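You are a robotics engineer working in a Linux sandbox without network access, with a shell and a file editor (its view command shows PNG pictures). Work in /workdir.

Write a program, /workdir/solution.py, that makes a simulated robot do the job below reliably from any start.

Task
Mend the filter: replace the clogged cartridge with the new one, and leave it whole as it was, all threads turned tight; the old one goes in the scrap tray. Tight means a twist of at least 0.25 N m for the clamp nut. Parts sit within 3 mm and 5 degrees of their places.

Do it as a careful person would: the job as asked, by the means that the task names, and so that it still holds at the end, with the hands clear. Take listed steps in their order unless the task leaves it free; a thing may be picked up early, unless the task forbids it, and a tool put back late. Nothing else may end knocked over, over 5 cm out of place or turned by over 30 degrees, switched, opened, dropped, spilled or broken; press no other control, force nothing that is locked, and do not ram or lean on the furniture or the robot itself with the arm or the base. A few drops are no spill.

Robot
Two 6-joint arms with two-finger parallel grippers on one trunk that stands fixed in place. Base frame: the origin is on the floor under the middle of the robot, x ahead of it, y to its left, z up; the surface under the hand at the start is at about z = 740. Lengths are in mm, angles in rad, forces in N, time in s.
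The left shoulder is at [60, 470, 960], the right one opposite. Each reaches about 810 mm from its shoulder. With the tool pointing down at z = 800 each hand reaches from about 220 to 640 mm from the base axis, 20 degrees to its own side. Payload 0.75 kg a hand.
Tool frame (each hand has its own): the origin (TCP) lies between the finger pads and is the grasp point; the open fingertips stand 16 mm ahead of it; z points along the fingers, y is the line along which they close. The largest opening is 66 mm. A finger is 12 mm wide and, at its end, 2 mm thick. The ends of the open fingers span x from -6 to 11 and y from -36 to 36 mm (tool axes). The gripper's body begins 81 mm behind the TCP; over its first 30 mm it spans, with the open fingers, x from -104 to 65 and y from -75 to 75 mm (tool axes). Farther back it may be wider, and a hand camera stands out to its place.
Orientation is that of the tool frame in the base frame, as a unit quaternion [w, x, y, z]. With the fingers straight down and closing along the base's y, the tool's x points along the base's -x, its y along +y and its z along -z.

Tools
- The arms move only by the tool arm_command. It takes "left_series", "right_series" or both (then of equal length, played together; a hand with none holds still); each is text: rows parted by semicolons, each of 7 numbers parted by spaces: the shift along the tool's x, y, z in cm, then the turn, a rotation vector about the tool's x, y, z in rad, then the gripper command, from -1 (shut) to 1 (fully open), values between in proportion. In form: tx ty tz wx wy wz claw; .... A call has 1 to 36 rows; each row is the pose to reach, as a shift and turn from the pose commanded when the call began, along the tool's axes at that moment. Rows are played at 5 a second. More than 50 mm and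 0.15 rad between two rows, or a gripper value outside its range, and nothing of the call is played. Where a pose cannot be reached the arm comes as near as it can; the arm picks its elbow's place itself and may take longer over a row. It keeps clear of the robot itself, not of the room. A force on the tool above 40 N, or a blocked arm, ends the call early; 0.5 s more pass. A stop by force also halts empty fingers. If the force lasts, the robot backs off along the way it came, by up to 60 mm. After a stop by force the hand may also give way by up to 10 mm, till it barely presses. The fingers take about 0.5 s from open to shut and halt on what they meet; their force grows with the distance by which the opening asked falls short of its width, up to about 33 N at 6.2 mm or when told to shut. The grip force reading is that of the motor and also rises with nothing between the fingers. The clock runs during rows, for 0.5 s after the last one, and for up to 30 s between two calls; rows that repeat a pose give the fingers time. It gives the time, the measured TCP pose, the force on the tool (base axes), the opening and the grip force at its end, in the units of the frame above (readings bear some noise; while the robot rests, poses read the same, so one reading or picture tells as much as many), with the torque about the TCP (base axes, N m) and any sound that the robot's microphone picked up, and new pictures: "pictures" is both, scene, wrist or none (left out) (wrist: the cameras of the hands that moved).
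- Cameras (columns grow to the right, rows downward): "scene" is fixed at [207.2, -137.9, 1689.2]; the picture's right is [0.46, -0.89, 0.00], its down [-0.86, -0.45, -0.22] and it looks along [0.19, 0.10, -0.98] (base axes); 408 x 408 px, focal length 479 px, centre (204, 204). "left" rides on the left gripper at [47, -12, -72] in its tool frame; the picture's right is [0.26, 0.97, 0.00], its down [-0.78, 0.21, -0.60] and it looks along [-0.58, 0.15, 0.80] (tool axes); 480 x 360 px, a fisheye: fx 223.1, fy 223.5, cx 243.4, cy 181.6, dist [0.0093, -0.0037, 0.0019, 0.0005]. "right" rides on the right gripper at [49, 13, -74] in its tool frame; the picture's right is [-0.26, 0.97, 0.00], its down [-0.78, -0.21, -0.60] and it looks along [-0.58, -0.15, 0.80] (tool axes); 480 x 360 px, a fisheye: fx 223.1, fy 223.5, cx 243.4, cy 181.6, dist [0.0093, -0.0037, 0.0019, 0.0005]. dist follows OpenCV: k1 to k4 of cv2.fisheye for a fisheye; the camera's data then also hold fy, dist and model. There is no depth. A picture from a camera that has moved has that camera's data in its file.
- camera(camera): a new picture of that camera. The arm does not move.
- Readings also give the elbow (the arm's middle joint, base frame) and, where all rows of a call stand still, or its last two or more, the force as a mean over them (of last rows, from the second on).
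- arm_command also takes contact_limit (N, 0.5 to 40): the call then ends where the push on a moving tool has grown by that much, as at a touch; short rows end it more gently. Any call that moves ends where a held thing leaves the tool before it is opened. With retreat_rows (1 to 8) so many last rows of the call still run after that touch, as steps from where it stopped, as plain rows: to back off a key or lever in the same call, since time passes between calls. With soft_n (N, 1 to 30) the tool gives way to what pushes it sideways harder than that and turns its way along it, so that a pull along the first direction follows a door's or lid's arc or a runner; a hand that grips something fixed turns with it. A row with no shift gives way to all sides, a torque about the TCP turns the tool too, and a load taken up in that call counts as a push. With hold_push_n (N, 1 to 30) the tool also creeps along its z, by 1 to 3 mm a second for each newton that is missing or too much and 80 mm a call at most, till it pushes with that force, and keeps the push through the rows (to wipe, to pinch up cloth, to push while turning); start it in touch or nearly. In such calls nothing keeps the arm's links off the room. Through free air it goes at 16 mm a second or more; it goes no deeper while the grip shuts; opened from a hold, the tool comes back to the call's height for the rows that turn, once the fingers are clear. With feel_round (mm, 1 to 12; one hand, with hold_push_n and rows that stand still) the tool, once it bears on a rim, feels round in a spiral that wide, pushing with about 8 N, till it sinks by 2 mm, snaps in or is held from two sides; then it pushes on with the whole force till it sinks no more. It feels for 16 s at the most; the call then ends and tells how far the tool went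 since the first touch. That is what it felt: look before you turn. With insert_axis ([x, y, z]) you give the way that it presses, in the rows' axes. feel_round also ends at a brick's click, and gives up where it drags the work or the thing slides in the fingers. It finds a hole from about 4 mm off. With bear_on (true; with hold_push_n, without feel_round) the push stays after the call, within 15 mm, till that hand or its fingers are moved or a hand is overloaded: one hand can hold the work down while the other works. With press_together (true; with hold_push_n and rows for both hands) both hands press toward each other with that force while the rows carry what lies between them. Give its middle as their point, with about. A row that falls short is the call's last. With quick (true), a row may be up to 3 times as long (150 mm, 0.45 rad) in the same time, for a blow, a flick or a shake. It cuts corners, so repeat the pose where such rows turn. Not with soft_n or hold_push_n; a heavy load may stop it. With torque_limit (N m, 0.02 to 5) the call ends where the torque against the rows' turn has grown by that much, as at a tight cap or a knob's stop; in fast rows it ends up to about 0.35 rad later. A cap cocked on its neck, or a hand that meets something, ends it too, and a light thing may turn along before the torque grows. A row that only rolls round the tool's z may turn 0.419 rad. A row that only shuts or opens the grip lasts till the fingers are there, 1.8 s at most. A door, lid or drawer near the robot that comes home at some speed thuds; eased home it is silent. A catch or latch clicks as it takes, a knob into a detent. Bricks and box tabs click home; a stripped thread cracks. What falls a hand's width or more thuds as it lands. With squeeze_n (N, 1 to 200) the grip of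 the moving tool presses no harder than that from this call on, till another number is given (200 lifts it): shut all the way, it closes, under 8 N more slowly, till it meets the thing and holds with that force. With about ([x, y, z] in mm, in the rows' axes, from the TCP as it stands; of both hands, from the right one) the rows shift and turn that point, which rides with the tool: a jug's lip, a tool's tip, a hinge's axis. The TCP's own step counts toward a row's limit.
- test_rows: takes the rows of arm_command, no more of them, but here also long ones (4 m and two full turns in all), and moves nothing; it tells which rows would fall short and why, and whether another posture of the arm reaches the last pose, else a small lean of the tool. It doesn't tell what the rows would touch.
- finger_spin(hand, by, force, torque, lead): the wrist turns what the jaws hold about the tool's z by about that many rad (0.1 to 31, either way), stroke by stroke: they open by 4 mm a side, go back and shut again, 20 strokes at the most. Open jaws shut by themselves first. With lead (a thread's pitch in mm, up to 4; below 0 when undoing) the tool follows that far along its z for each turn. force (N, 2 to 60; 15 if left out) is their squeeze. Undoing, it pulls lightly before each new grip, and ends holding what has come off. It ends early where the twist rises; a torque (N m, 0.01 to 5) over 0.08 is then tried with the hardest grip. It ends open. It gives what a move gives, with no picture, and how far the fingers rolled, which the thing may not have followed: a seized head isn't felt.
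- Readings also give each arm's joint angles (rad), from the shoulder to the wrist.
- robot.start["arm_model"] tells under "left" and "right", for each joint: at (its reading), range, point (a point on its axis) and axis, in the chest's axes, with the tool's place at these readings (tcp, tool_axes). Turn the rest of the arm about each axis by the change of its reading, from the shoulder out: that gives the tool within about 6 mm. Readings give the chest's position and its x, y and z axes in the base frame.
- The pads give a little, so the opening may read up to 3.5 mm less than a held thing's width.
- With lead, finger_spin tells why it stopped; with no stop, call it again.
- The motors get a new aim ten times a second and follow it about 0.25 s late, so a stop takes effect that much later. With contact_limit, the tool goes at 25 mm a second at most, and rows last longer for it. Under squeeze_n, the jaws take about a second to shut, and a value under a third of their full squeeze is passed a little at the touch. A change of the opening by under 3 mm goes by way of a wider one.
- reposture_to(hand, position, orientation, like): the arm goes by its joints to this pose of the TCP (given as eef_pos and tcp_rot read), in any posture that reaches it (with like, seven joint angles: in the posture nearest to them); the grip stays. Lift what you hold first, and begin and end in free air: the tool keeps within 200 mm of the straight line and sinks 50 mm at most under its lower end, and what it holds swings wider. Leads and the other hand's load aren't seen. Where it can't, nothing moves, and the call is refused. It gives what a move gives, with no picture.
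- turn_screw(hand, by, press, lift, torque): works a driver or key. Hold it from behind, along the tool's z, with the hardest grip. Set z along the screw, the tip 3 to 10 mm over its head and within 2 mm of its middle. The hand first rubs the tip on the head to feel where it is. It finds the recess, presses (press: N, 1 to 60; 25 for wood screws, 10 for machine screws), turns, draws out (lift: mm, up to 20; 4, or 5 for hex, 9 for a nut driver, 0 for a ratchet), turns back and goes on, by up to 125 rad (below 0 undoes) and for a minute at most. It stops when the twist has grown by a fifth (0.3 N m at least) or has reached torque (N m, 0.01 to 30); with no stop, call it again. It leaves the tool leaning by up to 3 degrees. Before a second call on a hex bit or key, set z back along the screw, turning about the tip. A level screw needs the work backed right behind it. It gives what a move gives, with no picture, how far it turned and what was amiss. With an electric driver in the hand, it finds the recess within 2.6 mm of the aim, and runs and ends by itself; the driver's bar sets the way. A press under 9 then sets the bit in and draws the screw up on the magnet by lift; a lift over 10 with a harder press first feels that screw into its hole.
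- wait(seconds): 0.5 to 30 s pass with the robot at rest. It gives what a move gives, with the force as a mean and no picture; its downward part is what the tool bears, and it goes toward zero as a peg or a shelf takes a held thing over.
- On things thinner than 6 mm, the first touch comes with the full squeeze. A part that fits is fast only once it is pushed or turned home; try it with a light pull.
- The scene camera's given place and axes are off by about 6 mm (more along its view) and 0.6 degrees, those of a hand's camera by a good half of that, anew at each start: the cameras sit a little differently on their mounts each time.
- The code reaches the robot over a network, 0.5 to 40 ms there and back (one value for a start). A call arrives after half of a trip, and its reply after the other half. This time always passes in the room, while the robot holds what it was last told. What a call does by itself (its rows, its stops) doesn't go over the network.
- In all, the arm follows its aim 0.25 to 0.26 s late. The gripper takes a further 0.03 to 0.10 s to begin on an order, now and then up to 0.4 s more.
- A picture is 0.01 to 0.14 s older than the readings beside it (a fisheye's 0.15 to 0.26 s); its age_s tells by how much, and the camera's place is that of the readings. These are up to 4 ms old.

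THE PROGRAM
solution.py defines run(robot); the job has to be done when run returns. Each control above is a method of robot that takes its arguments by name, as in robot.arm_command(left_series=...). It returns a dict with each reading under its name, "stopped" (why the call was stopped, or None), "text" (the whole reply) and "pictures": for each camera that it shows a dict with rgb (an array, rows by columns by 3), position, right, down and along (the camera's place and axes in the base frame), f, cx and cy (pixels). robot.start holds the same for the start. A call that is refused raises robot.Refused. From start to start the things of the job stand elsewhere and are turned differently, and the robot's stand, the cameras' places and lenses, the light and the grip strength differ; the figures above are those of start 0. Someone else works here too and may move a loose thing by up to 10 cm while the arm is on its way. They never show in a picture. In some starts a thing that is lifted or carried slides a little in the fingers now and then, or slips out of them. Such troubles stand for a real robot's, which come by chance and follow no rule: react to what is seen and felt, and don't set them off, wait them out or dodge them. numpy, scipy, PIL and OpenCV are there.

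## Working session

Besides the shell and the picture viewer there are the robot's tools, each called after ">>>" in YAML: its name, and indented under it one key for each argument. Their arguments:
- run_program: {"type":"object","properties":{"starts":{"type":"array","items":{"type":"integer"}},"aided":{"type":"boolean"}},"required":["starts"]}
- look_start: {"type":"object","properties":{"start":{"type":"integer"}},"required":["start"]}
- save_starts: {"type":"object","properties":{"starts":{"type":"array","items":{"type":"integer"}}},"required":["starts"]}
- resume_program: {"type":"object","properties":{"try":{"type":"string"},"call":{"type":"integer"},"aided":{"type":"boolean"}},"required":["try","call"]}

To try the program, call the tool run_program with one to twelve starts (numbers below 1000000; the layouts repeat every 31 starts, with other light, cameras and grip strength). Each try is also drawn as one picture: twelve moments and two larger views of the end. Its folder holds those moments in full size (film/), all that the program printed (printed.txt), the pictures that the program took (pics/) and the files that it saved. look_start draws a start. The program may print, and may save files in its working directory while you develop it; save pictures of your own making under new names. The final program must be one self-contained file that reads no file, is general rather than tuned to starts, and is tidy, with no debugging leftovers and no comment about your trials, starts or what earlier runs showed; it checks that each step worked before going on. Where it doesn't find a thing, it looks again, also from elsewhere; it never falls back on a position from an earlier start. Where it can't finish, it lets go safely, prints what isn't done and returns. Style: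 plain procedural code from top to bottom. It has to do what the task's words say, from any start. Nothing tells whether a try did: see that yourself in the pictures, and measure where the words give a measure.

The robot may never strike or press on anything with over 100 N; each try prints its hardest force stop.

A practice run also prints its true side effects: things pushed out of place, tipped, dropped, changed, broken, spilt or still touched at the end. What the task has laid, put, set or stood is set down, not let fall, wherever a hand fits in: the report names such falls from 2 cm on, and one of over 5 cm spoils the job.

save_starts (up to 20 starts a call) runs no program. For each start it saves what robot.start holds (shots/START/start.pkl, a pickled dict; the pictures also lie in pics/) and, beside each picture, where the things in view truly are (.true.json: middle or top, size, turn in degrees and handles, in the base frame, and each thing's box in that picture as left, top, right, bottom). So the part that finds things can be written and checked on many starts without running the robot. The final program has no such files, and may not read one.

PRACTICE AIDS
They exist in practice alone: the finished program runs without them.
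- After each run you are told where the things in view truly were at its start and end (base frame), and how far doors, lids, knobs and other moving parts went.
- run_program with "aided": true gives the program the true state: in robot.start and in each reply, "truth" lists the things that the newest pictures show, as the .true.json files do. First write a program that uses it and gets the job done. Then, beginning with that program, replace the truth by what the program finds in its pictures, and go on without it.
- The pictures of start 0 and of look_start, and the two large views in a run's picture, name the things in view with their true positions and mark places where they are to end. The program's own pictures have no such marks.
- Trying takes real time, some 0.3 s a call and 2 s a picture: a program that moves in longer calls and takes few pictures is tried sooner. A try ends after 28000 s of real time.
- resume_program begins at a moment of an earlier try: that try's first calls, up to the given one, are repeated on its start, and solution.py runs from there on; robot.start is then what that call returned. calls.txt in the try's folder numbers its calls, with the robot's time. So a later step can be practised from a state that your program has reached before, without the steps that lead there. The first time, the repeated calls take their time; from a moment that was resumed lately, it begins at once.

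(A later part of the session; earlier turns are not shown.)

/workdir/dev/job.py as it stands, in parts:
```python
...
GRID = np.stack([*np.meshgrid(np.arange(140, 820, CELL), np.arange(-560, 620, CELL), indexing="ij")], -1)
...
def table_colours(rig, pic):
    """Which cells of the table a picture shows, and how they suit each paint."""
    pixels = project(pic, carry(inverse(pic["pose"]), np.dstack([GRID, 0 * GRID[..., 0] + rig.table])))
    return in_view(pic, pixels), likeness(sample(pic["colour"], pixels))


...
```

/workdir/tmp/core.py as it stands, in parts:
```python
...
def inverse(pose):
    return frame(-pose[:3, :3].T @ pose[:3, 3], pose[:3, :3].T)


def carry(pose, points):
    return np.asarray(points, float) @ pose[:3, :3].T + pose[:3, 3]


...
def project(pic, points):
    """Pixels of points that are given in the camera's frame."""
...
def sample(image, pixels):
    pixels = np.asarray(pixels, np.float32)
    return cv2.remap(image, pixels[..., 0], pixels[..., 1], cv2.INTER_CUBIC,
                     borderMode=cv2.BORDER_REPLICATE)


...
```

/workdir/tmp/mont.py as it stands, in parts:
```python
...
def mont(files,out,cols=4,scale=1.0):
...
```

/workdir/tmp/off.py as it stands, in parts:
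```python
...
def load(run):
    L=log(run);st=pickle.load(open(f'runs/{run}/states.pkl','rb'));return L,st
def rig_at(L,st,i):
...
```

```bash
cd /workdir && sed -n 1,420p dev/job.py
```

```text
# ---------------------------------------------------------------- getting to know the table

CELL = 8.0
GRID = np.stack([*np.meshgrid(np.arange(140, 820, CELL), np.arange(-560, 620, CELL), indexing="ij")], -1)
LOOKOUTS = [(250, 0.85), (400, 0.45), (430, 1.15), (440, 0.8), (250, 0.3)]


def go_to_lookout(rig, distance, bearing):
    """Holds the hand high, at this distance from its shoulder and turned inward by bearing."""
    at = shoulder(rig)
    place = at + distance * flat(-np.sign(at[1]) * bearing)
    travel(rig, pointing(rig, np.array([*place[:2], rig.table + 305])))


def scene_picture(rig):
    pic = balanced(rig.robot.camera(camera="scene")["pictures"]["scene"])
    return dict(pic, pose=displaced(pic["pose"], rig.scene_error))


def overviews(rig):
    """Pictures of the table from one place after another."""
    for number, lookout in enumerate(LOOKOUTS):
        go_to_lookout(rig, *lookout)
        yield hand_picture(rig)
        if number in (0, len(LOOKOUTS) - 1):
            go_to_lookout(rig, *lookout)
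            yield scene_picture(rig)


def distances(place):
    """How far each cell of the table is from a place."""
    return np.linalg.norm(GRID - place[:2], axis=-1)


def on_table(rig, place=(0, 0), heading=0.0):
    return frame([*place[:2], rig.table], heading * UP)


def on_rod(rig, height):
    return displaced(rig.filter, height * UP)


def is_on_rod(rig, part):
    return part.name in rig.places and apart(rig.places[part.name], rig.filter) < 10


def is_upright(pose):
    return pose[2, 2] > 0.95


def find_box(rig, pic, thing):
    """Finds the filter or the tray, however it is turned."""
    pose, _ = search(pic, thing, [on_table(rig, heading=a) for a in np.arange(0, 3.1, np.pi / 6)])
    return best_of(match(pic, thing, displaced(pose, turn=a * UP), 15) for a in np.linspace(-0.3, 0.3, 9))


def find_filter(rig):
    """Finds the filter roughly, and leaves the job to the nearer arm while the other keeps away."""
    for rig.hand in ("right", "left"):
        go_to_lookout(rig, *((200, 0.5) if rig.hand == "right" else LOOKOUTS[0]))
    for pic in overviews(rig):
        rig.filter, score = find_box(rig, pic, WHOLE)
        if score > 0.62:
            break
    else:
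        raise Unfinished("the filter is nowhere to be seen")
    if rig.filter[1, 3] < -40:
        go_to_lookout(rig, 200, 0.5)
        rig.hand = "right"
        hand_picture(rig)


def sight_filter(rig, pic):
    """Learns the tool's true pose from a picture of the whole filter."""
    seen, share = measure(pic, WHOLE, rig.filter, [15, 15, 15, 0.1, 0.1, 0.1])
    if share < 0.6:
        return False
    correction = rig.filter @ inverse(seen)
    away = np.linalg.norm(pic["pose"][:3, 3] - carry(rig.filter, WHOLE.height * UP))
    learn_error(rig, correction @ tool_pose(rig), max(1, away / 130) ** 2 / share ** 2)
    pic["pose"] = correction @ pic["pose"]
    return True


def fix_filter(rig):
    """Measures the filter from close by. Its pose anchors all later measurements."""
    for back, height in ((50, 215), (70, 240), (30, 200), (60, 200), (20, 230)):
        place = carry(rig.filter, height * UP)
        travel(rig, reachable(rig, pointing(rig, place - back * flat(outward(rig, place)))))
        pic = hand_picture(rig)
        foot, _ = match(pic, BASE, rig.filter, 70)
        nut, _ = match(pic, NUT, on_rod(rig, NUT.seat), 70)
        head = carry(nut, NUT.height * UP)
        guess = displaced(foot, turn=swing(UP, head - carry(foot, BASE.height / 2 * UP)))
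        guess = displaced(guess, head - carry(guess, WHOLE.height * UP))
        seen, share = measure(pic, WHOLE, guess, [15, 15, 15, 0.1, 0.1, 0.2], (20, 12, 6, 3))
        rig.filter = foot
        if share > 0.65 and seen[2, 2] > 0.97 and rig.mounts[rig.hand][1] > 0.7:
            tool = tool_pose(rig)
            rig.filter = displaced(tool, turn=swing(seen[:3, 2], UP)) @ inverse(tool) @ seen
            rig.table = rig.filter[2, 3]
            learn_error(rig, rig.filter @ inverse(seen) @ tool, 1.5)
            return
    raise Unfinished("the filter and the fingers could not be measured")


def table_colours(rig, pic):
    """Which cells of the table a picture shows, and how they suit each paint."""
    pixels = project(pic, carry(inverse(pic["pose"]), np.dstack([GRID, 0 * GRID[..., 0] + rig.table])))
    return in_view(pic, pixels), likeness(sample(pic["colour"], pixels))


def note_table(rig, pic):
    """Marks where a picture shows bare mat, and where something white."""
    seen, suits = table_colours(rig, pic)
    rig.bare |= seen & (suits[MAT] > 0.7)
    rig.white |= seen & (suits[CAP] > 0.5)


def survey(rig):
    """Finds filter, tray and new cartridge, calibrates the arm and maps the free mat."""
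    find_filter(rig)
    fix_filter(rig)
    out = flat(outward(rig, rig.filter[:3, 3]))
    for back, aside, height, lean in ((40, -60, 190, 0), (25, 0, 180, 0.4), (30, 70, 190, 0.1),
                                      (70, 0, 170, 0), (0, 0, 215, 0.1)):
        place = carry(rig.filter, height * UP) - back * out + aside * np.cross(UP, out)
        move(rig, reachable(rig, pointing(rig, place, lean)))
        pic = hand_picture(rig)
        sight_filter(rig, pic)
        note_table(rig, pic)
    if len(rig.sightings) < 3:
        raise Unfinished("the arm could not be calibrated on the filter")
    best = {TRAY.name: 0.0, NEW.name: 0.0}
    for number, pic in enumerate(overviews(rig)):
        if "fingers" in pic:
            sight_filter(rig, pic)
        else:
            seen, score = match(pic, WHOLE, rig.filter, 60)
            if score < 0.6:
                continue
            rig.scene_error = rig.scene_error + difference(rig.filter, seen)[:3]
            pic["pose"] = displaced(given_pose(pic), rig.scene_error)
        note_table(rig, pic)
        for thing, (pose, score) in ((TRAY, find_box(rig, pic, TRAY)),
                                     (NEW, find_part(rig, pic, NEW, [on_table(rig)]))):
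            if score > best[thing.name]:
                best[thing.name], rig.places[thing.name] = score, pose
        if number >= 2 and min(best.values()) > 0.7:
            break
    if best[TRAY.name] < 0.55:
        raise Unfinished("the scrap tray is nowhere to be seen")
    if best[NEW.name] < 0.7:
        rig.places[NEW.name] = look_for(rig, NEW)
    rig.bare |= (distances(middle(NEW, rig.places[NEW.name])) < 32) & ~fixtures(rig)


def can_rest(rig, part, pose):
    """Whether a loose part could be at a pose: about the mat, within reach and not inside the filter."""
    place = middle(part, pose)
    return (np.sum((rig.bare | fixtures(rig)) & (distances(place) < 60)) * CELL ** 2 > 4500
            and not within(rig.filter, BASE.shapes[1], place, part.radius - 8)
            and (apart(pose, frame(shoulder(rig))) < 750 or over_tray(rig, place, 60)))


def find_part(rig, pic, part, poses, refuted=()):
    """The likeliest place for a loose part in one of the poses, and its score."""
    return search(pic, part, poses, lambda pose: can_rest(rig, part, pose) and all(
        np.linalg.norm(middle(part, pose) - place) > 35 for place in refuted))


def within(pose, shape, places, margin=0.0):
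    """Which places lie over a level box."""
    return (np.abs((places[..., :2] - pose[:2, 3]) @ pose[:2, :2]) < shape[3][:2] + margin).all(-1)


def over_tray(rig, places, margin=0.0):
    return TRAY.name in rig.places and within(rig.places[TRAY.name], TRAY.shapes[0], places, margin)


def fixtures(rig):
    """The cells of the table that filter and tray take up."""
    return within(rig.filter, BASE.shapes[0], GRID, 20) | over_tray(rig, GRID, 20)


def ground(rig, place):
    """The point under a place on which a loose part would rest."""
    plate = BASE.shapes[0]
    height = plate[3][2] * within(rig.filter, plate, place) + TRAY_FLOOR * over_tray(rig, place)
    return np.array([*place[:2], rig.table + height])


def seat_gap(rig, part):
    """How far over its seat a part is seen to sit on the rod (inf if it is not on the rod)."""
    pic = hand_picture(rig)
    pose, share = best_of(measure(pic, part, on_rod(rig, part.seat + gap), [1, 1, 5, 0.02, 0.02, 0.001], (5, 3, 2))
                          for gap in (0, 4, 8, 12, 16))
    top = frame(carry(pose, part.height * UP))
    return pose[2, 3] - rig.table - part.seat if share > 0.5 and apart(top, rig.filter) < 6 else np.inf


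def view(rig, part, place):
    """Brings the hand camera to bear on a place, from as near as is safe."""
    aim, points = reachable(rig, pointing(rig, place), 610), obstacles(rig, part)
    for back in range(70, 400, 10):
        lookout = reachable(rig, aim @ frame((back / 4, 0, -back)))
        if lookout[2, 3] > rig.table + 175 and hardship(rig, lookout, points) < strain(rig, lookout) + 5:
            break
    travel(rig, lookout)


def look_near(rig, part, expected):
    """The pose of a loose part that is in view within 11 cm of the expected pose, or None.

    Where a toppled part's ends look alike, its foot is taken to be the end nearer to the expected foot."""
    pic = hand_picture(rig)
    for span in (20, 50, 110):
        pose, sureness = recognise(pic, part, ground(rig, middle(part, expected)), span)
        if sureness > 0.36 and can_rest(rig, part, pose):
            flipped = pose @ frame(part.height * UP, (0, np.pi, 0))
            ends_alike = part is not NUT and abs(pose[2, 2]) < 0.5
            return flipped if ends_alike and apart(flipped, expected) < apart(pose, expected) else pose
    return None


def likely_poses(rig, part):
    """Where a lost part may be: at its last pose, or wherever an overview shows the like of it."""
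    last = rig.last_places.get(part.name, rig.filter)
    if apart(last, rig.filter) > 10:
        yield last
    refuted = []
    for pic in overviews(rig):
        pose, score = find_part(rig, pic, part, postures(part, rig.table * UP), refuted)
        if score > 0.58:
            yield pose
            refuted.append(middle(part, pose))


def look_for(rig, part):
    """Searches the rod and then the table for a part, and checks each find from close by."""
    view(rig, part, carry(rig.filter, (part.seat + part.height) * UP))
    gap = seat_gap(rig, part)
    if gap < np.inf:
        return on_rod(rig, part.seat + gap)
    for expected in likely_poses(rig, part):
        view(rig, part, middle(part, expected))
        pose = look_near(rig, part, expected)
        if pose is not None:
            return pose
    raise Unfinished(f"the {part.name} is nowhere to be seen")


def look_for_tray(rig):
    for pic in overviews(rig):
        pose, score = find_box(rig, pic, TRAY)
        if score > 0.62:
            return pose
    raise Unfinished("the scrap tray is nowhere to be seen")


def look_at(rig, part):
    """Finds out anew where and how a loose part rests, for someone may have moved it."""
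    pose = look_near(rig, part, rig.places[part.name])
    if pose is None:
        raise Lost(f"the {part.name} is not where it was")
    rig.places[part.name] = pose
    return pose


def forget_place(rig, part):
    if part.name in rig.places:
        rig.last_places[part.name] = rig.places.pop(part.name)


def look_again(rig, part, pose):
    """Measures a part that should be just about at pose."""
    pic = hand_picture(rig)
    pose, share = best_of(measure(pic, part, start, RESTING) for start in (pose, match(pic, part, pose, 10)[0]))
    if share < 0.45:
        raise Lost(f"the {part.name} is not where it was")
    return pose


# ---------------------------------------------------------------- choosing poses

PINCH = np.array([0.0, 0.0, 9.0])
FINGER = np.array([[[-8, 33, -2], [11, 44, 16]], [[-18, 34, -25], [17, 54, -2]], [[-28, 37, -81], [28, 68, -25]]])
HAND = np.sort([*FINGER, *FINGER * [1, -1, 1], [[-45, -75, -130], [40, 75, -81]], [[-104, -45, -170], [0, 45, -81]],
                [[30, -35, -111], [68, 35, -62]], [[-45, -45, -240], [45, 45, -111]]], 1)


def filled(shapes, pose):
    """Points all through the shapes."""
    points = []
    for kind, _, low, high in shapes:
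        axes = [np.linspace(a, b, int((b - a) / 14) + 2) for a, b in zip(low, high)]
        block = np.stack(np.meshgrid(*axes), -1).reshape(-1, 3)
        if kind == "can":
            block[:, :2] *= high[0] / np.maximum(np.hypot(block[:, :1], block[:, 1:2]), high[0])
        points.append(block)
    return carry(pose, np.concatenate(points))


def patches(cells, width):
    """Those of the marked cells that lie in patches at least so many cells wide."""
    disc = cv2.getStructuringElement(cv2.MORPH_ELLIPSE, (width, width))
    return cv2.morphologyEx(np.uint8(cells), cv2.MORPH_OPEN, disc) > 0


def obstacles(rig, part):
    """Points of all that the hand must keep off while it handles this part.

    Large white patches are standing cards that slope up from their foot; other patches are taken for blocks."""
    taken = patches(~rig.bare & ~fixtures(rig), 5)
    card = patches(taken, 7) & (cv2.blur(np.float32(rig.white & taken), (9, 9)) > 0.3)
    depth = CELL * cv2.distanceTransform(np.uint8(card), cv2.DIST_L2, 5)
    by_card = cv2.blur(np.float32(card), (7, 7)) > 0.01
    tops = np.dstack([GRID, rig.table + np.where(by_card, np.minimum(2.9 * depth, 265), 70)])[taken]
    if is_on_rod(rig, part):
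        return tops
    points = [tops, filled([*BASE.shapes, *ROD], rig.filter)]
    points += [filled(thing.shapes, rig.places[thing.name]) for thing in (TRAY, NUT, DOME, OLD, NEW)
               if thing is not part and thing.name in rig.places]
    return np.concatenate(points)


def strain(rig, pose):
    """A cost that grows as the arm nears its full stretch, or hand and forearm a straight line."""
    arm = carry(pose, WRIST) - shoulder(rig)
    length = np.linalg.norm(arm)
    slope = np.arccos(min(1, length / FULL_STRETCH)) - np.arcsin(arm[2] / length)
    bend = -pose[:3, 2] @ (np.sin(slope) * unit(arm * [1, 1, 0]) + np.cos(slope) * UP)
    return max(0, length - 565) ** 2 / 80 + 100 * (length > 600) + 60 * ramp(bend, 0.25, 0.05)


def hardship(rig, pose, points):
    """A cost that also grows as the hand comes near the points, the table or a pose that proved blocked."""
    local = carry(inverse(pose), points[np.linalg.norm(points - carry(pose, WRIST / 2), axis=1) < 190])
    gap = min(np.maximum(low - local, local - high).max(1).min(initial=50) for low, high in HAND)
    lowest = pose[2, 3] + (HAND[6:] * pose[2, :3]).min(1).sum(1).min()
    gap = min(gap, lowest - rig.table)
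    blocked = sum(np.linalg.norm(difference(pose, other) / [40, 40, 40, 0.5, 0.5, 0.5]) < 1 for other in rig.blocked)
    return strain(rig, pose) + max(0, 28 - gap) ** 2 / 20 + 100 * (gap < 0) + 30 * blocked


def gripping(rig, part, pose, lean=0.0, twist=0.0):
    """The tool's pose when it pinches an upright part just under its top."""
    return pointing(rig, carry(pose, (part.height - 14) * UP), lean, twist) @ frame(-PINCH)


def placing(rig, pose, twist=0.0):
    """The tool's pose that gives the held part the foot and axis of pose."""
    tool = pointing(rig, pose[:3, 3], twist=twist)
    tool = displaced(tool, turn=swing((tool @ rig.hold)[:3, 2], pose[:3, 2]))
    return displaced(tool, pose[:3, 3] - (tool @ rig.hold)[:3, 3])


def tilt_left(grip, pose):
    """The least tilt, in whole quarter turns, at which a part so gripped can be put down."""
    x, _, z = pose[:3, 2] @ grip[:3, :3]
    return QUARTER * round((np.arctan2(-x, -z) - 0.07) / QUARTER)


def upright_grips(rig, part, pose, goals):
    """Grips on a standing part, each with a cost for its awkwardness here and at the goals."""
    for lean in np.arange(0, 0.7, 0.04):
        later = sum(strain(rig, gripping(rig, part, goal, lean)) for goal in goals)
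        for twist in np.linspace(-2.4, 2.4, 13):
            yield gripping(rig, part, pose, lean, twist), later + 25 * lean ** 2 + 4 * abs(twist)


def toppled_grips(rig, part, pose):
    """Grips across a toppled part, each with a cost that is least if the part can be stood up with it."""
    out = flat(outward(rig, pose[:3, 3]))
    for spin in np.arange(24) * np.pi / 12:
        for lean in np.arange(100) * np.pi / 50:
            grip = pose @ frame(part.waist * UP, spin * UP) @ frame(turn=(0, lean, 0)) @ frame(-PINCH)
            facing = -unit(grip[:2, 0]) @ out[:2]
            if grip[2, 2] < -0.58 and facing > -0.3:
                yield grip, 40 * (abs(tilt_left(grip, pose)) + abs(grip[2, 1]) + grip[2, 2]) - 5 * facing


def plan_grip(rig, part, pose, goals):
    points = obstacles(rig, part)
    grips = upright_grips(rig, part, pose, goals) if is_upright(pose) else toppled_grips(rig, part, pose)
    cost, _, grip = min(((hardship(rig, grip, points), extra, grip) for grip, extra in grips),
                        key=lambda option: option[0] + option[1])
    if cost > 180:
        raise Unfinished(f"the hand cannot get at the {part.name}")
    return grip


def free_spot(rig, part, free, slanted):
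    """A place for the part among the free cells of the table, and the twist of the hand there.

    slanted: the hand needs room to lean far over, to either side."""
    room = CELL * cv2.distanceTransform(np.uint8(free), cv2.DIST_L2, 5)
    for thing in (NUT, DOME, OLD, NEW):
        if thing is not part and thing.name in rig.places:
            room = np.minimum(room, distances(rig.places[thing.name][:3, 3]) - 45)
    twists, leans = ((-1.6, -1.1, 1.1, 1.6), (-0.7, 0.85)) if slanted else ((0,), (0,))
    points, options = obstacles(rig, part), []
    for place, gap in zip(GRID[::2, ::2].reshape(-1, 2), room[::2, ::2].flat):
        spot = on_table(rig, place)
        if gap > 40 and 290 < stretch(rig, gripping(rig, part, spot)) < 590:
            for twist in twists:
                cost = sum(hardship(rig, gripping(rig, NUT if slanted else part, spot, lean, twist), points)
                           for lean in leans)
                options.append((cost + max(0, 95 - gap) ** 2 / 100 + apart(spot, rig.filter) / 20, spot[:3, 3], twist))
    if not options:
        raise Unfinished(f"there is no room to put the {part.name} down")
    return min(options, key=lambda option: option[0])[1:]


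def tray_spot(rig):
    """A place on the tray's floor, as near its middle as the arm reaches with ease."""
    tray = rig.places[TRAY.name]
    toward = np.clip(2 * unit(carry(inverse(tray), shoulder(rig))), -1, 1) * [38, 23, 0]
```

```bash
cd /workdir && sed -n 420,830p dev/job.py
```

```text
    toward = np.clip(2 * unit(carry(inverse(tray), shoulder(rig))), -1, 1) * [38, 23, 0]
    for share in np.linspace(0, 1, 5):
        spot = frame(carry(tray, share * toward + TRAY_FLOOR * UP))
        if stretch(rig, gripping(rig, OLD, spot, 0.3)) < 580:
            break
    return spot


# ---------------------------------------------------------------- handling the parts

def held_foot(rig):
    """Height of the held part's foot over the table."""
    return (tool_pose(rig) @ rig.hold)[2, 3] - rig.table


def lower_over(rig, grip):
    """Lowers the open fingers round a part. A touch counts only if it recurs, as friction mimics one."""
    settle(rig, reachable(rig, displaced(grip, 33 * UP), 600), within=2, height=5)
    for _ in range(3):
        touched = move(rig, displaced(grip, 3 * UP), pace=5, contact_limit=9)
        if not touched or tool_pose(rig)[2, 3] < grip[2, 3] + 11:
            return
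    rig.blocked.append(grip)
    raise Lost("the hand met something on its way down")


def close_on(rig, part, pose):
    """Grips a part, and notes how it sits in the fingers. Should it slip out, they stop short of the rod."""
    tool = tool_pose(rig)
    if abs(set_fingers(rig, 2 * part.radius - 11) + 1 - 2 * part.radius) > 3.5:
        raise Lost(f"the fingers missed the {part.name}")
    seen = inverse(tool) @ pose
    axis = unit(seen[:3, 2] * [1, 0, 1])
    foot = carry(seen, part.waist * UP) * [1, 0, 1] - part.waist * axis
    rig.held, rig.hold = part, frame(foot, np.stack([np.cross([0, 1, 0], axis), [0, 1, 0], axis], 1))
    forget_place(rig, part)


def check_hold(rig):
    """Measures anew how the part sits in the fingers, as it may have slid. Returns the view past it."""
    pic, tool = hand_picture(rig), tool_pose(rig)
    starts = [displaced(tool @ frame(PINCH, (0, sway, 0)) @ frame(-PINCH) @ rig.hold, -slide * UP)
              for sway in (0, -0.1, 0.1) for slide in (0, 4, -4, 8, 12)]
    fits = [measure(pic, rig.held, start, [3, 1, 3, 0.01, 0.04, 0.001], (6, 3, 2), start[:3, :3]) for start in starts]
    bar = max(0.5, 0.95 * best_of(fits)[1])
    rig.hold = next((inverse(tool) @ pose for pose, share in fits if share > bar), rig.hold)
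    body = filled(rig.held.shapes, inverse(pic["pose"]) @ tool @ rig.hold)
    return dict(pic, fingers=pic["fingers"] | hull_mask(pic, [body]))


def pick_off_table(rig, part, goals):
    """Grips a loose part. If it had toppled, returns the tilt at which it can be put down."""
    for _ in range(5):
        planned = rig.places[part.name]
        grip = plan_grip(rig, part, planned, goals)
        travel(rig, displaced(grip @ frame(-25 * UP), 45 * UP))
        pose = look_at(rig, part)
        if apart(pose, planned) < 15 and pose[:3, 2] @ planned[:3, 2] > 0.97:
            break
    else:
        raise Lost(f"the {part.name} does not stay in its place")

    def grip_for(seen):
        return frame(seen[:3, 3], swing(planned[:3, 2], seen[:3, 2])) @ frame(-planned[:3, 3]) @ grip
    lower_over(rig, grip_for(pose))
    pose = look_again(rig, part, pose)
    settle(rig, grip_for(pose), within=1.5)
    close_on(rig, part, pose)
    return None if is_upright(planned) else tilt_left(grip, planned)


def pick_off_rod(rig, part, goals):
    pose = rig.places[part.name]
    grip = plan_grip(rig, part, pose, [on_rod(rig, ROD_TOP + 8), *goals])
    travel(rig, displaced(grip, 55 * UP))
    lower_over(rig, grip)
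    settle(rig, grip)
    close_on(rig, part, pose)


def draw_off_rod(rig):
    """Lifts the held part along the rod, in short stages so that it does not bind."""
    start, foot = tool_pose(rig), held_foot(rig)
    for _ in range(9):
        if held_foot(rig) > ROD_TOP + 8:
            return
        move(rig, reachable(rig, displaced(start, (held_foot(rig) + 26 - foot) * UP), 600), pace=10)
    if held_foot(rig) < ROD_TOP + 2:
        raise Unfinished(f"the {rig.held.name} does not come off the rod")


def lower_to(rig, pose, twist=0.0):
    """Lowers the held part till it bears. Returns how far over pose it has come to rest."""
    for limit in (4, 7):
        move(rig, reachable(rig, placing(rig, displaced(pose, -16 * UP), twist), 600), pace=4, contact_limit=limit)
        gap = held_foot(rig) + rig.table - pose[2, 3]
        if gap < 3:
            break
    return gap


def let_go(rig, width=WIDE):
    part, rig.held = rig.held, None
    rig.places[part.name] = tool_pose(rig) @ rig.hold
    set_fingers(rig, width)
    move(rig, reachable(rig, displaced(tool_pose(rig) @ frame(-15 * UP), 35 * UP), 598), pace=12)
    rig.width = WIDE


def set_down(rig, pose, twist=0.0, width=WIDE):
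    """Puts the held part down in a pose close under it. Returns whether it came to bear there."""
    part = rig.held
    for height in (45, 16):
        settle(rig, reachable(rig, placing(rig, displaced(pose, height * UP), twist), 598), 4, 7, tries=3)
    if lower_to(rig, pose, twist) > 9:
        return False
    let_go(rig, width)
    rig.places[part.name] = displaced(pose, difference(rig.places[part.name], pose)[:3] * [1, 1, 0])
    return True


def put_aside(rig, tilt=None):
    """Parks the held part, upright or at the given tilt, on a spot that a last look shows to be bare."""
    part, free = rig.held, rig.bare.copy()
    for _ in range(6):
        spot, twist = free_spot(rig, part, free, tilt is not None)
        heading = outward(rig, spot) + twist
        pose = resting(part, spot, tilt or 0, heading)
        lookout = placing(rig, displaced(pose, 90 * UP)) if tilt is None else pointing(rig, spot + 175 * UP, 0, twist)
        travel(rig, displaced(lookout, 35 * flat(heading)))
        seen, suits = table_colours(rig, check_hold(rig))
        near = distances(spot) < 42
        if np.sum(near & seen & (suits[MAT] < 0.3)) < 3:
            move(rig, placing(rig, displaced(pose, 75 * UP), twist))
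            if set_down(rig, pose, twist):
                return
        free &= ~near
    raise Unfinished(f"there is no room to put the {part.name} down")


def park(rig):
    part = rig.held
    put_aside(rig)
    look_at(rig, part)


def put_in_tray(rig):
    """Stands the held cartridge in the tray, which is measured anew from close above."""
    for _ in range(6):
        planned = rig.places[TRAY.name]
        travel(rig, placing(rig, displaced(tray_spot(rig), 60 * UP)))
        pic = check_hold(rig)
        pose, score = best_of(match(pic, TRAY, displaced(planned, turn=a * UP), 110)
                              for a in np.linspace(-0.6, 0.6, 9))
        pose, share = measure(pic, TRAY, pose, RESTING, (20, 12, 6, 3))
        if score < 0.45 or share < 0.5:
            rig.places[TRAY.name] = look_for_tray(rig)
            continue
        rig.places[TRAY.name] = pose
        if apart(pose, planned) < 25 and set_down(rig, tray_spot(rig), width=52):
            if not over_tray(rig, middle(OLD, look_again(rig, OLD, rig.places[OLD.name]))):
                raise Lost("the clogged cartridge is not in the tray")
            return
    raise Unfinished("the clogged cartridge cannot be stood in the tray")


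def ease_down(rig, hole, depth):
    """Lowers the held part's foot to depth in small steps that keep its hole on the rod's line."""
    for _ in range(int(held_foot(rig) - depth + 9) // 3):
        nudge(rig, as_read(rig, placing(rig, on_rod(rig, held_foot(rig)))), hole, -3)
        if held_foot(rig) < depth:
            return True
    return False


def press_down(rig, turn=0.0, **options):
    push(rig, np.zeros(3), turn * UP, rest=2, insert_axis=list(-tool_pose(rig)[2, :3]), **options)


def put_on_rod(rig):
    """Lowers the held part over the rod. It feels for the rod's tip, and is twisted onto its seat."""
    part = rig.held
    hole_height = part.height - 3 if part is DOME else 0
    meets = ROD_TOP - hole_height
    entered = meets - (3 if part is NUT else 6)
    travel(rig, placing(rig, on_rod(rig, ROD_TOP + 26)))
    for _ in range(6):
        check_hold(rig)
        hole = carry(rig.hold, hole_height * UP)
        for height in (ROD_TOP + 7, 95, meets + 11) if part is DOME else (meets + 11,):
            settle(rig, placing(rig, on_rod(rig, height)), 2, 4, hole)
        if not ease_down(rig, hole, entered):
            press_down(rig, hold_push_n=8, feel_round=4)
        if part is not NUT and held_foot(rig) < entered and lower_to(rig, on_rod(rig, part.seat)) > 2:
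            for turn in (0.4, -0.4):
                press_down(rig, turn, hold_push_n=6, about=list(hole))
        check_hold(rig)
        if held_foot(rig) < (entered + 1 if part is NUT else part.seat + 6):
            return
        draw_off_rod(rig)
    raise Unfinished(f"the {part.name} does not go onto the rod")


def fit(rig):
    part = rig.held
    put_on_rod(rig)
    let_go(rig)
    if seat_gap(rig, part) > 3:
        raise Lost(f"the {part.name} is not on its seat")


def fetch(rig, part, goals):
    """Picks a part up, wherever it is. One that has toppled is first stood up on a free spot."""
    if part.name not in rig.places:
        rig.places[part.name] = look_for(rig, part)
    if is_on_rod(rig, part):
        if part is NUT:
            undo_nut(rig)
        else:
            pick_off_rod(rig, part, goals)
        draw_off_rod(rig)
        return
    for _ in range(6):
        tilt = pick_off_table(rig, part, goals)
        if tilt is None:
            return
        put_aside(rig, tilt)
    raise Unfinished(f"the {part.name} cannot be stood up")


def transfer(rig, part, deliver, goals=()):
    """Fetches a part, with a grip that suits the goals, and delivers it; starts over if it gets lost."""
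    for _ in range(8):
        try:
            fetch(rig, part, goals)
            deliver(rig)
            return
        except Lost as trouble:
            print(f"Trying again: {trouble}.")
            rig.held = None
            forget_place(rig, part)
            set_fingers(rig, WIDE)
            rise(rig, 180)
    raise Unfinished(f"the {part.name} keeps getting lost")


# ---------------------------------------------------------------- the thread

STROKE = 2.5
LEAD = PITCH * STROKE / np.pi
TIGHT = 0.25


def turning(rig, pose, twist=0.0):
    """The tool's pose for turning the nut: along the rod, as nearly as the arm's reach allows."""
    return reachable(rig, gripping(rig, NUT, pose, twist=twist) @ frame(PINCH), 595) @ frame(-PINCH)


def grip_nut(rig, twist, backed_off):
    """Swings the open hand round to twist and shuts it on the nut."""
    pose = on_rod(rig, NUT.seat + backed_off)
    roll(rig, wrist_twist(rig) - twist)
    settle(rig, turning(rig, pose, twist), height=3.5)
    close_on(rig, NUT, pose)


def loosen_grip(rig):
    rig.held = None
    set_fingers(rig, 52)


def resistance(rig):
    """The torque, in N m, against turning the tool clockwise."""
    return -reading(rig, "torque") @ read_pose(rig)[:3, 2]


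def undo_nut(rig):
    """Turns the nut off stroke by stroke, till a light pull lifts it."""
    backed_off = rig.places[NUT.name][2, 3] - rig.table - NUT.seat
    grip = turning(rig, rig.places[NUT.name])
    travel(rig, displaced(grip, 45 * UP))
    lower_over(rig, grip)
    if backed_off < 0.3:
        sight_filter(rig, hand_picture(rig))
    for stroke in range(16):
        grip_nut(rig, -STROKE, backed_off)
        if backed_off < 0.5:
            roll(rig, -0.3, pace=0.1)
        if stroke or backed_off < THREAD - 0.5:
            roll(rig, wrist_twist(rig) - STROKE, -LEAD, torque_limit=0.3)
            backed_off = min(backed_off + LEAD, THREAD)
        if backed_off >= THREAD - 0.5:
            foot = held_foot(rig)
            push(rig, 24 * UP, pace=5)
            if held_foot(rig) > foot + 4:
                return
            push(rig, -24 * UP, pace=8)
        loosen_grip(rig)
    raise Unfinished("the clamp nut does not come off")


def wrench(rig, friction):
    """Turns on in small steps till the nut resists firmly. Returns the twist that it took."""
    twists = [0.0, 0.0]
    for _ in range(40):
        roll(rig, 0.025)
        twists.append(resistance(rig) - friction)
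        if np.mean(twists[-3:]) > TIGHT + 0.17:
            break
    return np.convolve(twists, np.ones(3) / 3).max()


def screw_on(rig):
    """Sets the held nut on the rod and turns it down till it is tight on the dome."""
    put_on_rod(rig)
    loosen_grip(rig)
    backed_off, frictions = seat_gap(rig, NUT), []
    if backed_off > THREAD + 2.5:
        raise Lost("the clamp nut is not on its thread")
    for _ in range(18):
        grip_nut(rig, STROKE, backed_off)
        stopped = roll(rig, wrist_twist(rig) + STROKE, LEAD, 0.35 if backed_off > 2 else 0.18, torque_limit=TIGHT)
        backed_off = max(backed_off - LEAD, 0)
        frictions.append(resistance(rig))
        loosen_grip(rig)
        if stopped:
            grip_nut(rig, 0.5, backed_off)
            if wrench(rig, min(np.median(frictions), 0.3)) > TIGHT + 0.06:
                break
            loosen_grip(rig)
    else:
        raise Unfinished("the clamp nut does not get tight")
    let_go(rig)
    if seat_gap(rig, NUT) > 2:
        raise Lost("the clamp nut has jammed short of its seat")


# ---------------------------------------------------------------- the job

def take_nut_off(rig):
    for part in (OLD, DOME, NUT):
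        rig.places[part.name] = on_rod(rig, part.seat)
    transfer(rig, NUT, park)


def take_dome_off(rig):
    transfer(rig, DOME, park)


def scrap_old_cartridge(rig):
    try:
        transfer(rig, OLD, put_in_tray, [tray_spot(rig)])
    except Unfinished:
        if not (OLD.name in rig.places and over_tray(rig, middle(OLD, rig.places[OLD.name]), -15)):
            raise


def fit_new_cartridge(rig):
    transfer(rig, NEW, fit, [on_rod(rig, ROD_TOP + 12)])


def fit_dome(rig):
    transfer(rig, DOME, fit, [on_rod(rig, ROD_TOP + 12)])


def fit_nut(rig):
    transfer(rig, NUT, screw_on, [on_rod(rig, ROD_TOP + 12)])


STEPS = [(survey, "find the things"), (take_nut_off, "take the clamp nut off"),
         (take_dome_off, "take the dome off"), (scrap_old_cartridge, "put the clogged cartridge in the tray"),
         (fit_new_cartridge, "fit the new cartridge"), (fit_dome, "put the dome back"),
         (fit_nut, "screw the clamp nut tight")]


def withdraw(rig):
    """Puts down what the hand still holds, and takes the hand clear of the work."""
    try:
        if rig.held and (held_foot(rig) > ROD_TOP or apart(tool_pose(rig) @ rig.hold, rig.filter) > 10):
            put_aside(rig)
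    except (Unfinished, Lost) as trouble:
        print(f"Letting go on the spot: {trouble}.")
    if rig.held:
        depth, rig.held = held_foot(rig), None
        push(rig, -min(depth + 10, 170) * UP, pace=5, contact_limit=6)
    set_fingers(rig, WIDE)
    go_to_lookout(rig, *LOOKOUTS[0])


def run(robot):
    rig = SimpleNamespace(
        robot=robot, reply=robot.start, hand="left", width=WIDE, held=None, hold=None,
        chest=frame(robot.start["chest position"], np.transpose(robot.start["chest axes"])),
        mounts={}, sightings=[], weights=None, scene_error=np.zeros(3), table=TABLE, filter=None,
        places={}, last_places={}, blocked=[],
        bare=np.zeros(GRID.shape[:2], bool), white=np.zeros(GRID.shape[:2], bool))
    for number, (step, _) in enumerate(STEPS):
        try:
            step(rig)
        except (Unfinished, Lost, robot.Refused) as trouble:
            print(f"Stopped: {trouble}. Not done: {'; '.join(words for _, words in STEPS[number:])}.")
            break
    else:
        print("Done: the filter is whole and tight, and the clogged cartridge is in the tray.")
    try:
        withdraw(rig)
    except robot.Refused as trouble:
        print(f"The hand could not be withdrawn: {trouble}.")
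```

```bash
cd /workdir && cat tmp/t15.py; cat mk.sh; cat dev/wrap.py; cat tmp/off.py; cat q.sh; cat ed.py
```

```text
from off import *
ims=[]
for r in ['023_start103','023_start124','023_start100','022_start94','022_start102','022_start104','022_start98','020_start6']:
    L=pickle.load(open('runs/'+r+'/log.pkl','rb'));ck=pickle.load(open('runs/'+r+'/ck.pkl','rb'))
    rig=SimpleNamespace(**pickle.loads(ck[1][1]));rig.robot=SimpleNamespace(start=L[0][3]);rig.blocked=[]
    rig.bare |= (S.distances(S.middle(S.NEW, rig.places[S.NEW.name])) < 32) & ~S.fixtures(rig)
    P=S.obstacles(rig,S.NUT);H=np.zeros(S.GRID.shape[:2])
    ij=np.clip(np.round((P[:,:2]-S.GRID[0,0])/8).astype(int),0,np.array(H.shape)-1);np.maximum.at(H,(ij[:,0],ij[:,1]),P[:,2]-rig.table)
    im=cv2.applyColorMap(np.uint8(np.clip(H,0,255)),cv2.COLORMAP_JET);im[H==0]=90;im[(H==0)&rig.bare]=255
    for sl,c in((0,(0,0,255)),(1,(255,0,255))):
        s,t=S.free_spot(rig,S.NUT,rig.bare,sl);i,j=np.round((s[:2]-S.GRID[0,0])/8).astype(int);cv2.circle(im,(j,i),2,c,-1)
    g=S.plan_grip(rig,S.NEW,rig.places[S.NEW.name],[]);print(r,round(S.hardship(rig,g,S.obstacles(rig,S.NEW))),end='; ')
    ims.append(cv2.resize(im[::-1,::-1],None,fx=2,fy=2,interpolation=0))
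mont(ims,'tmp/a.png',4,1)
#!/bin/bash
# mk.sh [last_step [run step]]
cd /workdir; cat dev/vis.py dev/ctl.py dev/job.py dev/wrap.py > solution.py
echo "_LAST=${1:-99}" >> solution.py
if [ -n "$2" ]; then echo "_RES=('$2',$3)" >> solution.py; grep "== step $3" runs/$2/out.txt; else echo "_RES=None" >> solution.py; fi
[ -n "$EXTRA" ] && cat $EXTRA >> solution.py
python3 -c "import solution"

import pickle as _pk, traceback as _tb, sys as _sys, os as _os, json as _js
np.set_printoptions(precision=1, suppress=True, linewidth=170)
_S=SimpleNamespace(spy=None,rig=None,ck={},depth=0)
class _Spy:
    def __init__(s,r): s._r=r; s.start=r.start; s.Refused=r.Refused; s.log=[('start','',{},r.start)]; s.off=0; s.states={}
    def __getattr__(s,n):
        f=getattr(s._r,n)
        def g(**kw):
            r=f(**kw)
            st=[x.name for x in _tb.extract_stack()[:-1] if 'solution' in x.filename and x.name not in('run','_w','_st','play')]
            s.log.append((n,'/'.join(st),kw,r))
            if n=='camera' and _S.rig is not None: s.states[len(s.log)-1]=_pk.dumps({k:v for k,v in vars(_S.rig).items() if k not in('robot','reply')})
            ex=[l for l in r['text'].split('\n') if not l.startswith(('left_','right_','chest','clock','taken','stop')) and 'allow a turn' not in l]
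            if ex or r['stopped']:
                if _S.rig is not None and n!='camera': _S.rig.reply=r
                print('   #%d'%(len(s.log)-1),'/'.join(st[-3:]),(r['stopped'] or '').split(';')[0].replace('stopped in ','').replace(' (left hand)','').replace('the force on the tool changed by as much as was asked','touch')[:80],ex or '',_where())
            return r
        return g
_NAMES={'dome':'filter dome','filter':'clamp nut'}
def _truth(name):
    for n,t,kw,r in _S.spy.log[::-1]:
        for t in r.get('truth') or []:
            if t['name']==_NAMES.get(name,name): return t
def _W():
    "program frame -> true frame"
    rig=_S.rig
    if _S.c is None or rig.filter is None or not rig.sightings: return frame()
    F=rig.filter if rig.filter[0,0]>0 else rig.filter@frame(turn=np.pi*UP)
    return frame(_S.c)@inverse(F)
def _err(thing,pose):
    t=_truth(thing.name);P=_W()@pose;m=carry(P,thing.height/2*UP)
    return '%s at %s tilt %.0f hd %.0f'%(thing.name,m,np.degrees(np.arccos(np.clip(P[2,2],-1,1))),np.degrees(np.arctan2(P[1,2],P[0,2])))+(' err %s tilt %s'%(m-t['centre'],t['tilt']) if t and thing.name!='filter' else '')
def _where():
    rig=_S.rig
    if rig is None: return ''
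    T=_W()@tool_pose(rig)
    return 't%.0f tcp %s ax %s op %.1f F %s'%(rig.reply['clock'],T[:3,3],np.degrees(T[:2,2]),reading(rig,'opening'),reading(rig,'ft_force'))+(' foot %s'%((tool_pose(rig)@rig.hold)[:3,3]-rig.filter[:3,3]) if rig.held else '')
def _trace(name,after,always=False):
    f=globals().get(name)
    if f is None: return
    def _w(*a,**k):
        n0=len(_S.spy.log)
        try: r=f(*a,**k)
        except (Lost,Unfinished) as e:
            print('#%d'%(len(_S.spy.log)-1),name,'RAISED',e,_where()); raise
        m=after(r,len(_S.spy.log)-n0,*a,**k)
        if m: print('#%d'%(len(_S.spy.log)-1),name,m)
        return r
    globals()[name]=_w
def _lt(rig,g):
    x=-g[:3,0];return 'lean %.2f twist %.2f stretch %.0f'%(np.arccos(min(1,-g[2,2])),(np.arctan2(x[1],x[0])-outward(rig,g[:3,3])+np.pi)%(2*np.pi)-np.pi,stretch(rig,g))
_trace('measure',lambda r,n,pic,th,pose,*a,**k:th.name in('filter','scrap tray') and '%.2f moved %s'%(r[1],difference(r[0]@frame(th.height*UP),pose@frame(th.height*UP))*[1,1,1,57,57,57]))
_trace('recognise',lambda r,n,pic,th,*a:'%.2f %s'%(r[1],_err(th,r[0])))
_trace('look_again',lambda r,n,rig,th,*a:_err(th,r))
_trace('seat_gap',lambda r,n,rig,th:'%.1f %s'%(r,(_truth(th.name) or {}).get('centre')))
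_trace('measure_mount',lambda r,n,*a:'%.2f %s'%(r[1],r[0][:3,3]))
_trace('search',lambda r,n,pic,th,*a,**k:'%.2f %s'%(r[1],_err(th,r[0])))
_trace('settle',lambda r,n,rig,pose,*a,**k:'n=%d miss %s'%(n,difference(pose,tool_pose(rig))*[1,1,1,57,57,57]))
_trace('plan_grip',lambda r,n,rig,part,*a,**k:_lt(rig,r)+' cost %.0f'%hardship(rig,r,obstacles(rig,part)))
_trace('free_spot',lambda r,n,*a:'%s twist %.1f'%(carry(_W(),r[0]),r[1]))
_trace('wrench',lambda r,n,*a:'n=%d %.2f'%(n,r))
_trace('check_hold',lambda r,n,rig,*a:'%s %s %s'%(rig.hold[:3,3],np.degrees(rig.hold[:2,2]),_err(rig.held,tool_pose(rig)@rig.hold)))
for _n in ('close_on','let_go','draw_off_rod','lower_to','put_on_rod','ease_down','press_down'): _trace(_n,lambda r,n,*a,**k:_where())
def _step(k,f):
    def _st(rig):
        _S.rig=rig
        if _RES:
            if k<_RES[1]: return
            if k==_RES[1]:
                ck=_pk.load(open('/workdir/runs/%s/ck.pkl'%_RES[0],'rb'))[k];vars(rig).update(_pk.loads(ck[1]));_S.spy.off=ck[0];_S.c=ck[2]
        _S.ck[k]=(_S.spy.off+len(_S.spy.log)-1,_pk.dumps({a:v for a,v in vars(rig).items() if a not in('robot','reply')}),_S.c)
        print('== step',k,f.__name__,'call',_S.ck[k][0],'t',rig.reply.get('clock'))
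        if k>_LAST: raise SystemExit
        if 'left_eef_pos' not in rig.reply: rig.reply=rig.robot.wait(seconds=0.5)
        f(rig)
    return _st
STEPS=[(_step(k,f),w) for k,(f,w) in enumerate(STEPS)]
_main=run
def run(robot):
    spy=_S.spy=_Spy(robot);out=_sys.stdout;t=_truth('clamp nut');_S.c=t and [*t['centre'][:2],740]
    try:
        with open('out.txt','w',buffering=1) as f:
            _sys.stdout=f
            try: _main(spy)
            except SystemExit: pass
            except Exception: print('CRASH',_tb.format_exc())
    finally:
        _sys.stdout=out
        for n,t,kw,r in spy.log:
            for p in (r.get('pictures') or {}).values():
                if 'rgb' in p: p['png']=cv2.imencode('.png',p.pop('rgb'))[1]
        _pk.dump(spy.log,open('log.pkl','wb'));_pk.dump(_S.ck,open('ck.pkl','wb'));_pk.dump(spy.states,open('states.pkl','wb'))
        print(''.join(l[:110].rstrip()+'\n' for l in open('out.txt') if l.startswith(('Done','Stopped','Trying','CRASH')))[-400:])
def _mid(run,state,f):
    "run only f(rig), from the rig's state at camera call `state` of that run"
    global STEPS
    def _st(rig):
        _S.rig=rig;vars(rig).update(_pk.loads(_pk.load(open('/workdir/runs/%s/states.pkl'%run,'rb'))[state]))
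        _S.c=list(_pk.load(open('/workdir/runs/%s/ck.pkl'%run,'rb')).values())[-1][2]
        rig.reply=rig.robot.wait(seconds=0.5);print('== step 0 test');f(rig);raise SystemExit
    STEPS=[(_st,'test')]
def _tr(name):
    rig=_S.rig;r=rig.robot.camera(camera=rig.hand)
    t=[t for t in r['truth'] if t['name']==_NAMES.get(name,name)]
    return t and (t[0]['centre'],t[0]['tilt'])
import sys; sys.path[:0]=['dev','tmp','.']
from dbg import *
import os; os.system("cat dev/vis.py dev/ctl.py dev/job.py > tmp/core.py")
import core as S
from types import SimpleNamespace
def load(run):
    L=log(run);st=pickle.load(open(f'runs/{run}/states.pkl','rb'));return L,st
def rig_at(L,st,i):
    rig=SimpleNamespace(**pickle.loads(st[i]));rig.robot=SimpleNamespace(start=L[0][3])
    rig.reply=[r for n,t,k,r in L[:i] if 'left_eef_pos' in r][-1]
    cam=L[i][2]['camera'];pic=S.balanced(L[i][3]['pictures'][cam])
    if cam!='scene':
        mount=rig.mounts[cam][0]
        pic=dict(pic,fingers=S.finger_mask(pic,mount,S.reading(rig,'opening')),pose=S.tool_pose(rig)@mount)
    else: pic['pose']=S.displaced(pic['pose'],rig.scene_error)
    c=[t for t in L[0][3]['truth'] if t['name']=='clamp nut'][0]['centre']
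    F=rig.filter if rig.filter[0,0]>0 else rig.filter@S.frame(turn=np.pi*S.UP)
    W=S.frame([c[0],c[1],740])@S.inverse(F)
    return rig,pic,W,{t['name']:t for t in L[i][3].get('truth',[])}
def overlay(pic,thing,pose,k=2,crop=(130,40,370,280),gain=1):
    im=cv2.resize(np.uint8(np.clip((pic['colour'][:,:,::-1]-128)*gain+128,0,255)),None,fx=k,fy=k,interpolation=cv2.INTER_CUBIC)
    P,px,n,ch=(S.dome_edges if thing is S.DOME else S.visible_edges)(pic,S.inverse(pic['pose'])@pose,thing.shapes)
    f,c=S.find_edges(pic,px,n,ch,3)
    for a,b,cc in zip(px,f,c):
        cv2.circle(im,tuple(np.round((a+.5)*k-.5).astype(int)),1,(0,255,0) if np.hypot(*(a-b))<1.2 and cc>.2 else (0,0,255),-1)
    return im[crop[1]*k:crop[3]*k,crop[0]*k:crop[2]*k]
#!/bin/bash
# q.sh run from to first last
W=400 ./o.sh $1 $2 $3 "${H:-settle|measure |lower_to|let_go|ease_down}" | grep -v "lower_to/" | sed 's/ F \[[^]]*\]//; s/ foot \[[^]]*\]//; s/left hand out of reach, approached as far as the arm can/OOR/; s/clogged cartridge/OLD/; s/new cartridge/NEW/; s/clamp nut/NUT/; s/\(\.[0-9]\?\)\([] ]\)/\2/g' | uniq | cut -c1-${W:-130} | sed -n "${4:-1},${5:-40}p"
def sub(f, *pairs):
    p='/workdir/dev/'+f+'.py'; s=open(p).read()
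    for a,b in zip(pairs[::2],pairs[1::2]):
        assert s.count(a)==1,(s.count(a),a); s=s.replace(a,b)
    open(p,'w').write(s)
def fn(f, name, text):
    import re
    p='/workdir/dev/'+f+'.py'; s=open(p).read()
    a=s.index('def %s('%name); m=re.search(r'\n\n\n(?=\S)',s[a:]); b=a+m.end() if m else len(s)
    open(p,'w').write(s[:a]+(text.strip('\n')+('\n\n\n' if m else '\n') if text.strip() else '')+s[b:])
```

```bash
cd /workdir && cat > tmp/t16.py <<'E'
from off import *
ims=[]
for r in ['023_start103','022_start94','022_start102']:
    L,st=load(r);ck=pickle.load(open('runs/'+r+'/ck.pkl','rb'))
    idx=[i for i in st if i<=ck[1][0] and L[i][1].startswith('survey/') and 'find_filter' not in L[i][1] and 'fix_filter' not in L[i][1]]
    print(r,idx,[L[i][2]['camera'] for i in idx])
    for i in idx[-4:]:
        rig,pic,W,T=rig_at(L,st,i)
        px=S.project(pic,S.carry(S.inverse(pic['pose']),np.dstack([S.GRID,0*S.GRID[...,0]+rig.table])))
        col=S.sample(pic['colour'],px);seen,su=S.table_colours(rig,pic)
        im=np.uint8(np.clip(col[...,::-1],0,255));im[~seen]=(80,0,80)
        b=np.uint8(255*(seen&(su[S.MAT]>0.7)))[...,None].repeat(3,2)
        ims.append(cv2.resize(np.vstack([im[::-1,::-1],b[::-1,::-1]]),None,fx=2,fy=2,interpolation=0))
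    print({k:(v['centre'],v.get('size')) for k,v in T.items()})
mont(ims,'tmp/a.png',4,1)
E
python3 tmp/t16.py
```

```text
023_start103 [11, 14, 17, 20, 23, 26, 27, 30] ['left', 'left', 'left', 'left', 'left', 'left', 'scene', 'left']Traceback (most recent call last):
  File "/workdir/tmp/t16.py", line 14, in <module>
    print({k:(v['centre'],v.get('size')) for k,v in T.items()})
              ~^^^^^^^^^^
KeyError: 'centre'
```

View /workdir/tmp/a.png

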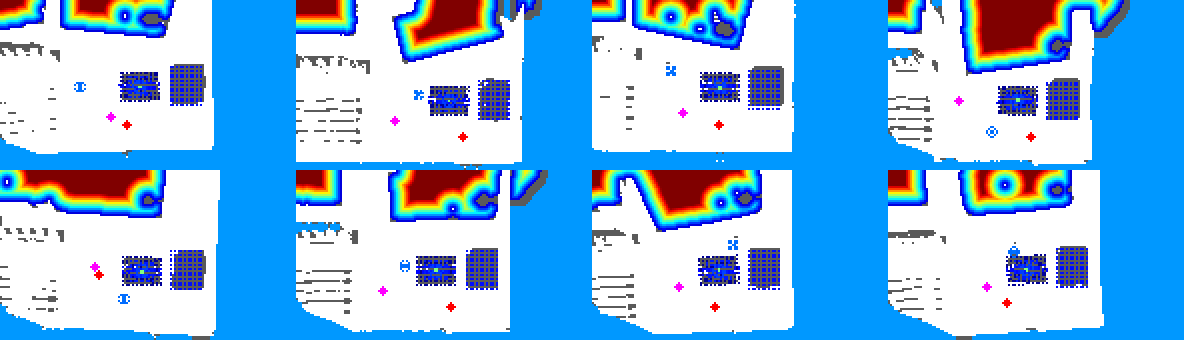

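```bash
cd /workdir && sed -i "s/    print({k:.*/    print(list(T))/" tmp/t16.py && python3 tmp/t16.py
```

```text
023_start103 [11, 14, 17, 20, 23, 26, 27, 30] ['left', 'left', 'left', 'left', 'left', 'left', 'scene', 'left']
['new cartridge', 'filter dome', 'clamp nut', 'clogged cartridge', 'scrap', 'red hose plug', 'orange work t-shirt', 'white hose plug', 'yellow hose plug', 'blue hose plug', 'green hose plug', 'filter leaflet']
022_start94 [11, 14, 17, 20, 23, 26, 27, 30] ['left', 'left', 'left', 'left', 'left', 'left', 'scene', 'left']
['new cartridge', 'filter dome', 'clamp nut', 'clogged cartridge', 'scrap', 'orange work t-shirt', 'yellow hose plug', 'red hose plug', 'white hose plug', 'blue hose plug', 'filter leaflet', 'green hose plug']
022_start102 [11, 14, 17, 20, 23, 26, 27, 30] ['left', 'left', 'left', 'left', 'left', 'left', 'scene', 'left']
['new cartridge', 'filter dome', 'clamp nut', 'clogged cartridge', 'scrap', 'orange work t-shirt', 'yellow hose plug', 'red hose plug', 'white hose plug', 'blue hose plug', 'green hose plug', 'filter leaflet', 'scrap tray']
```

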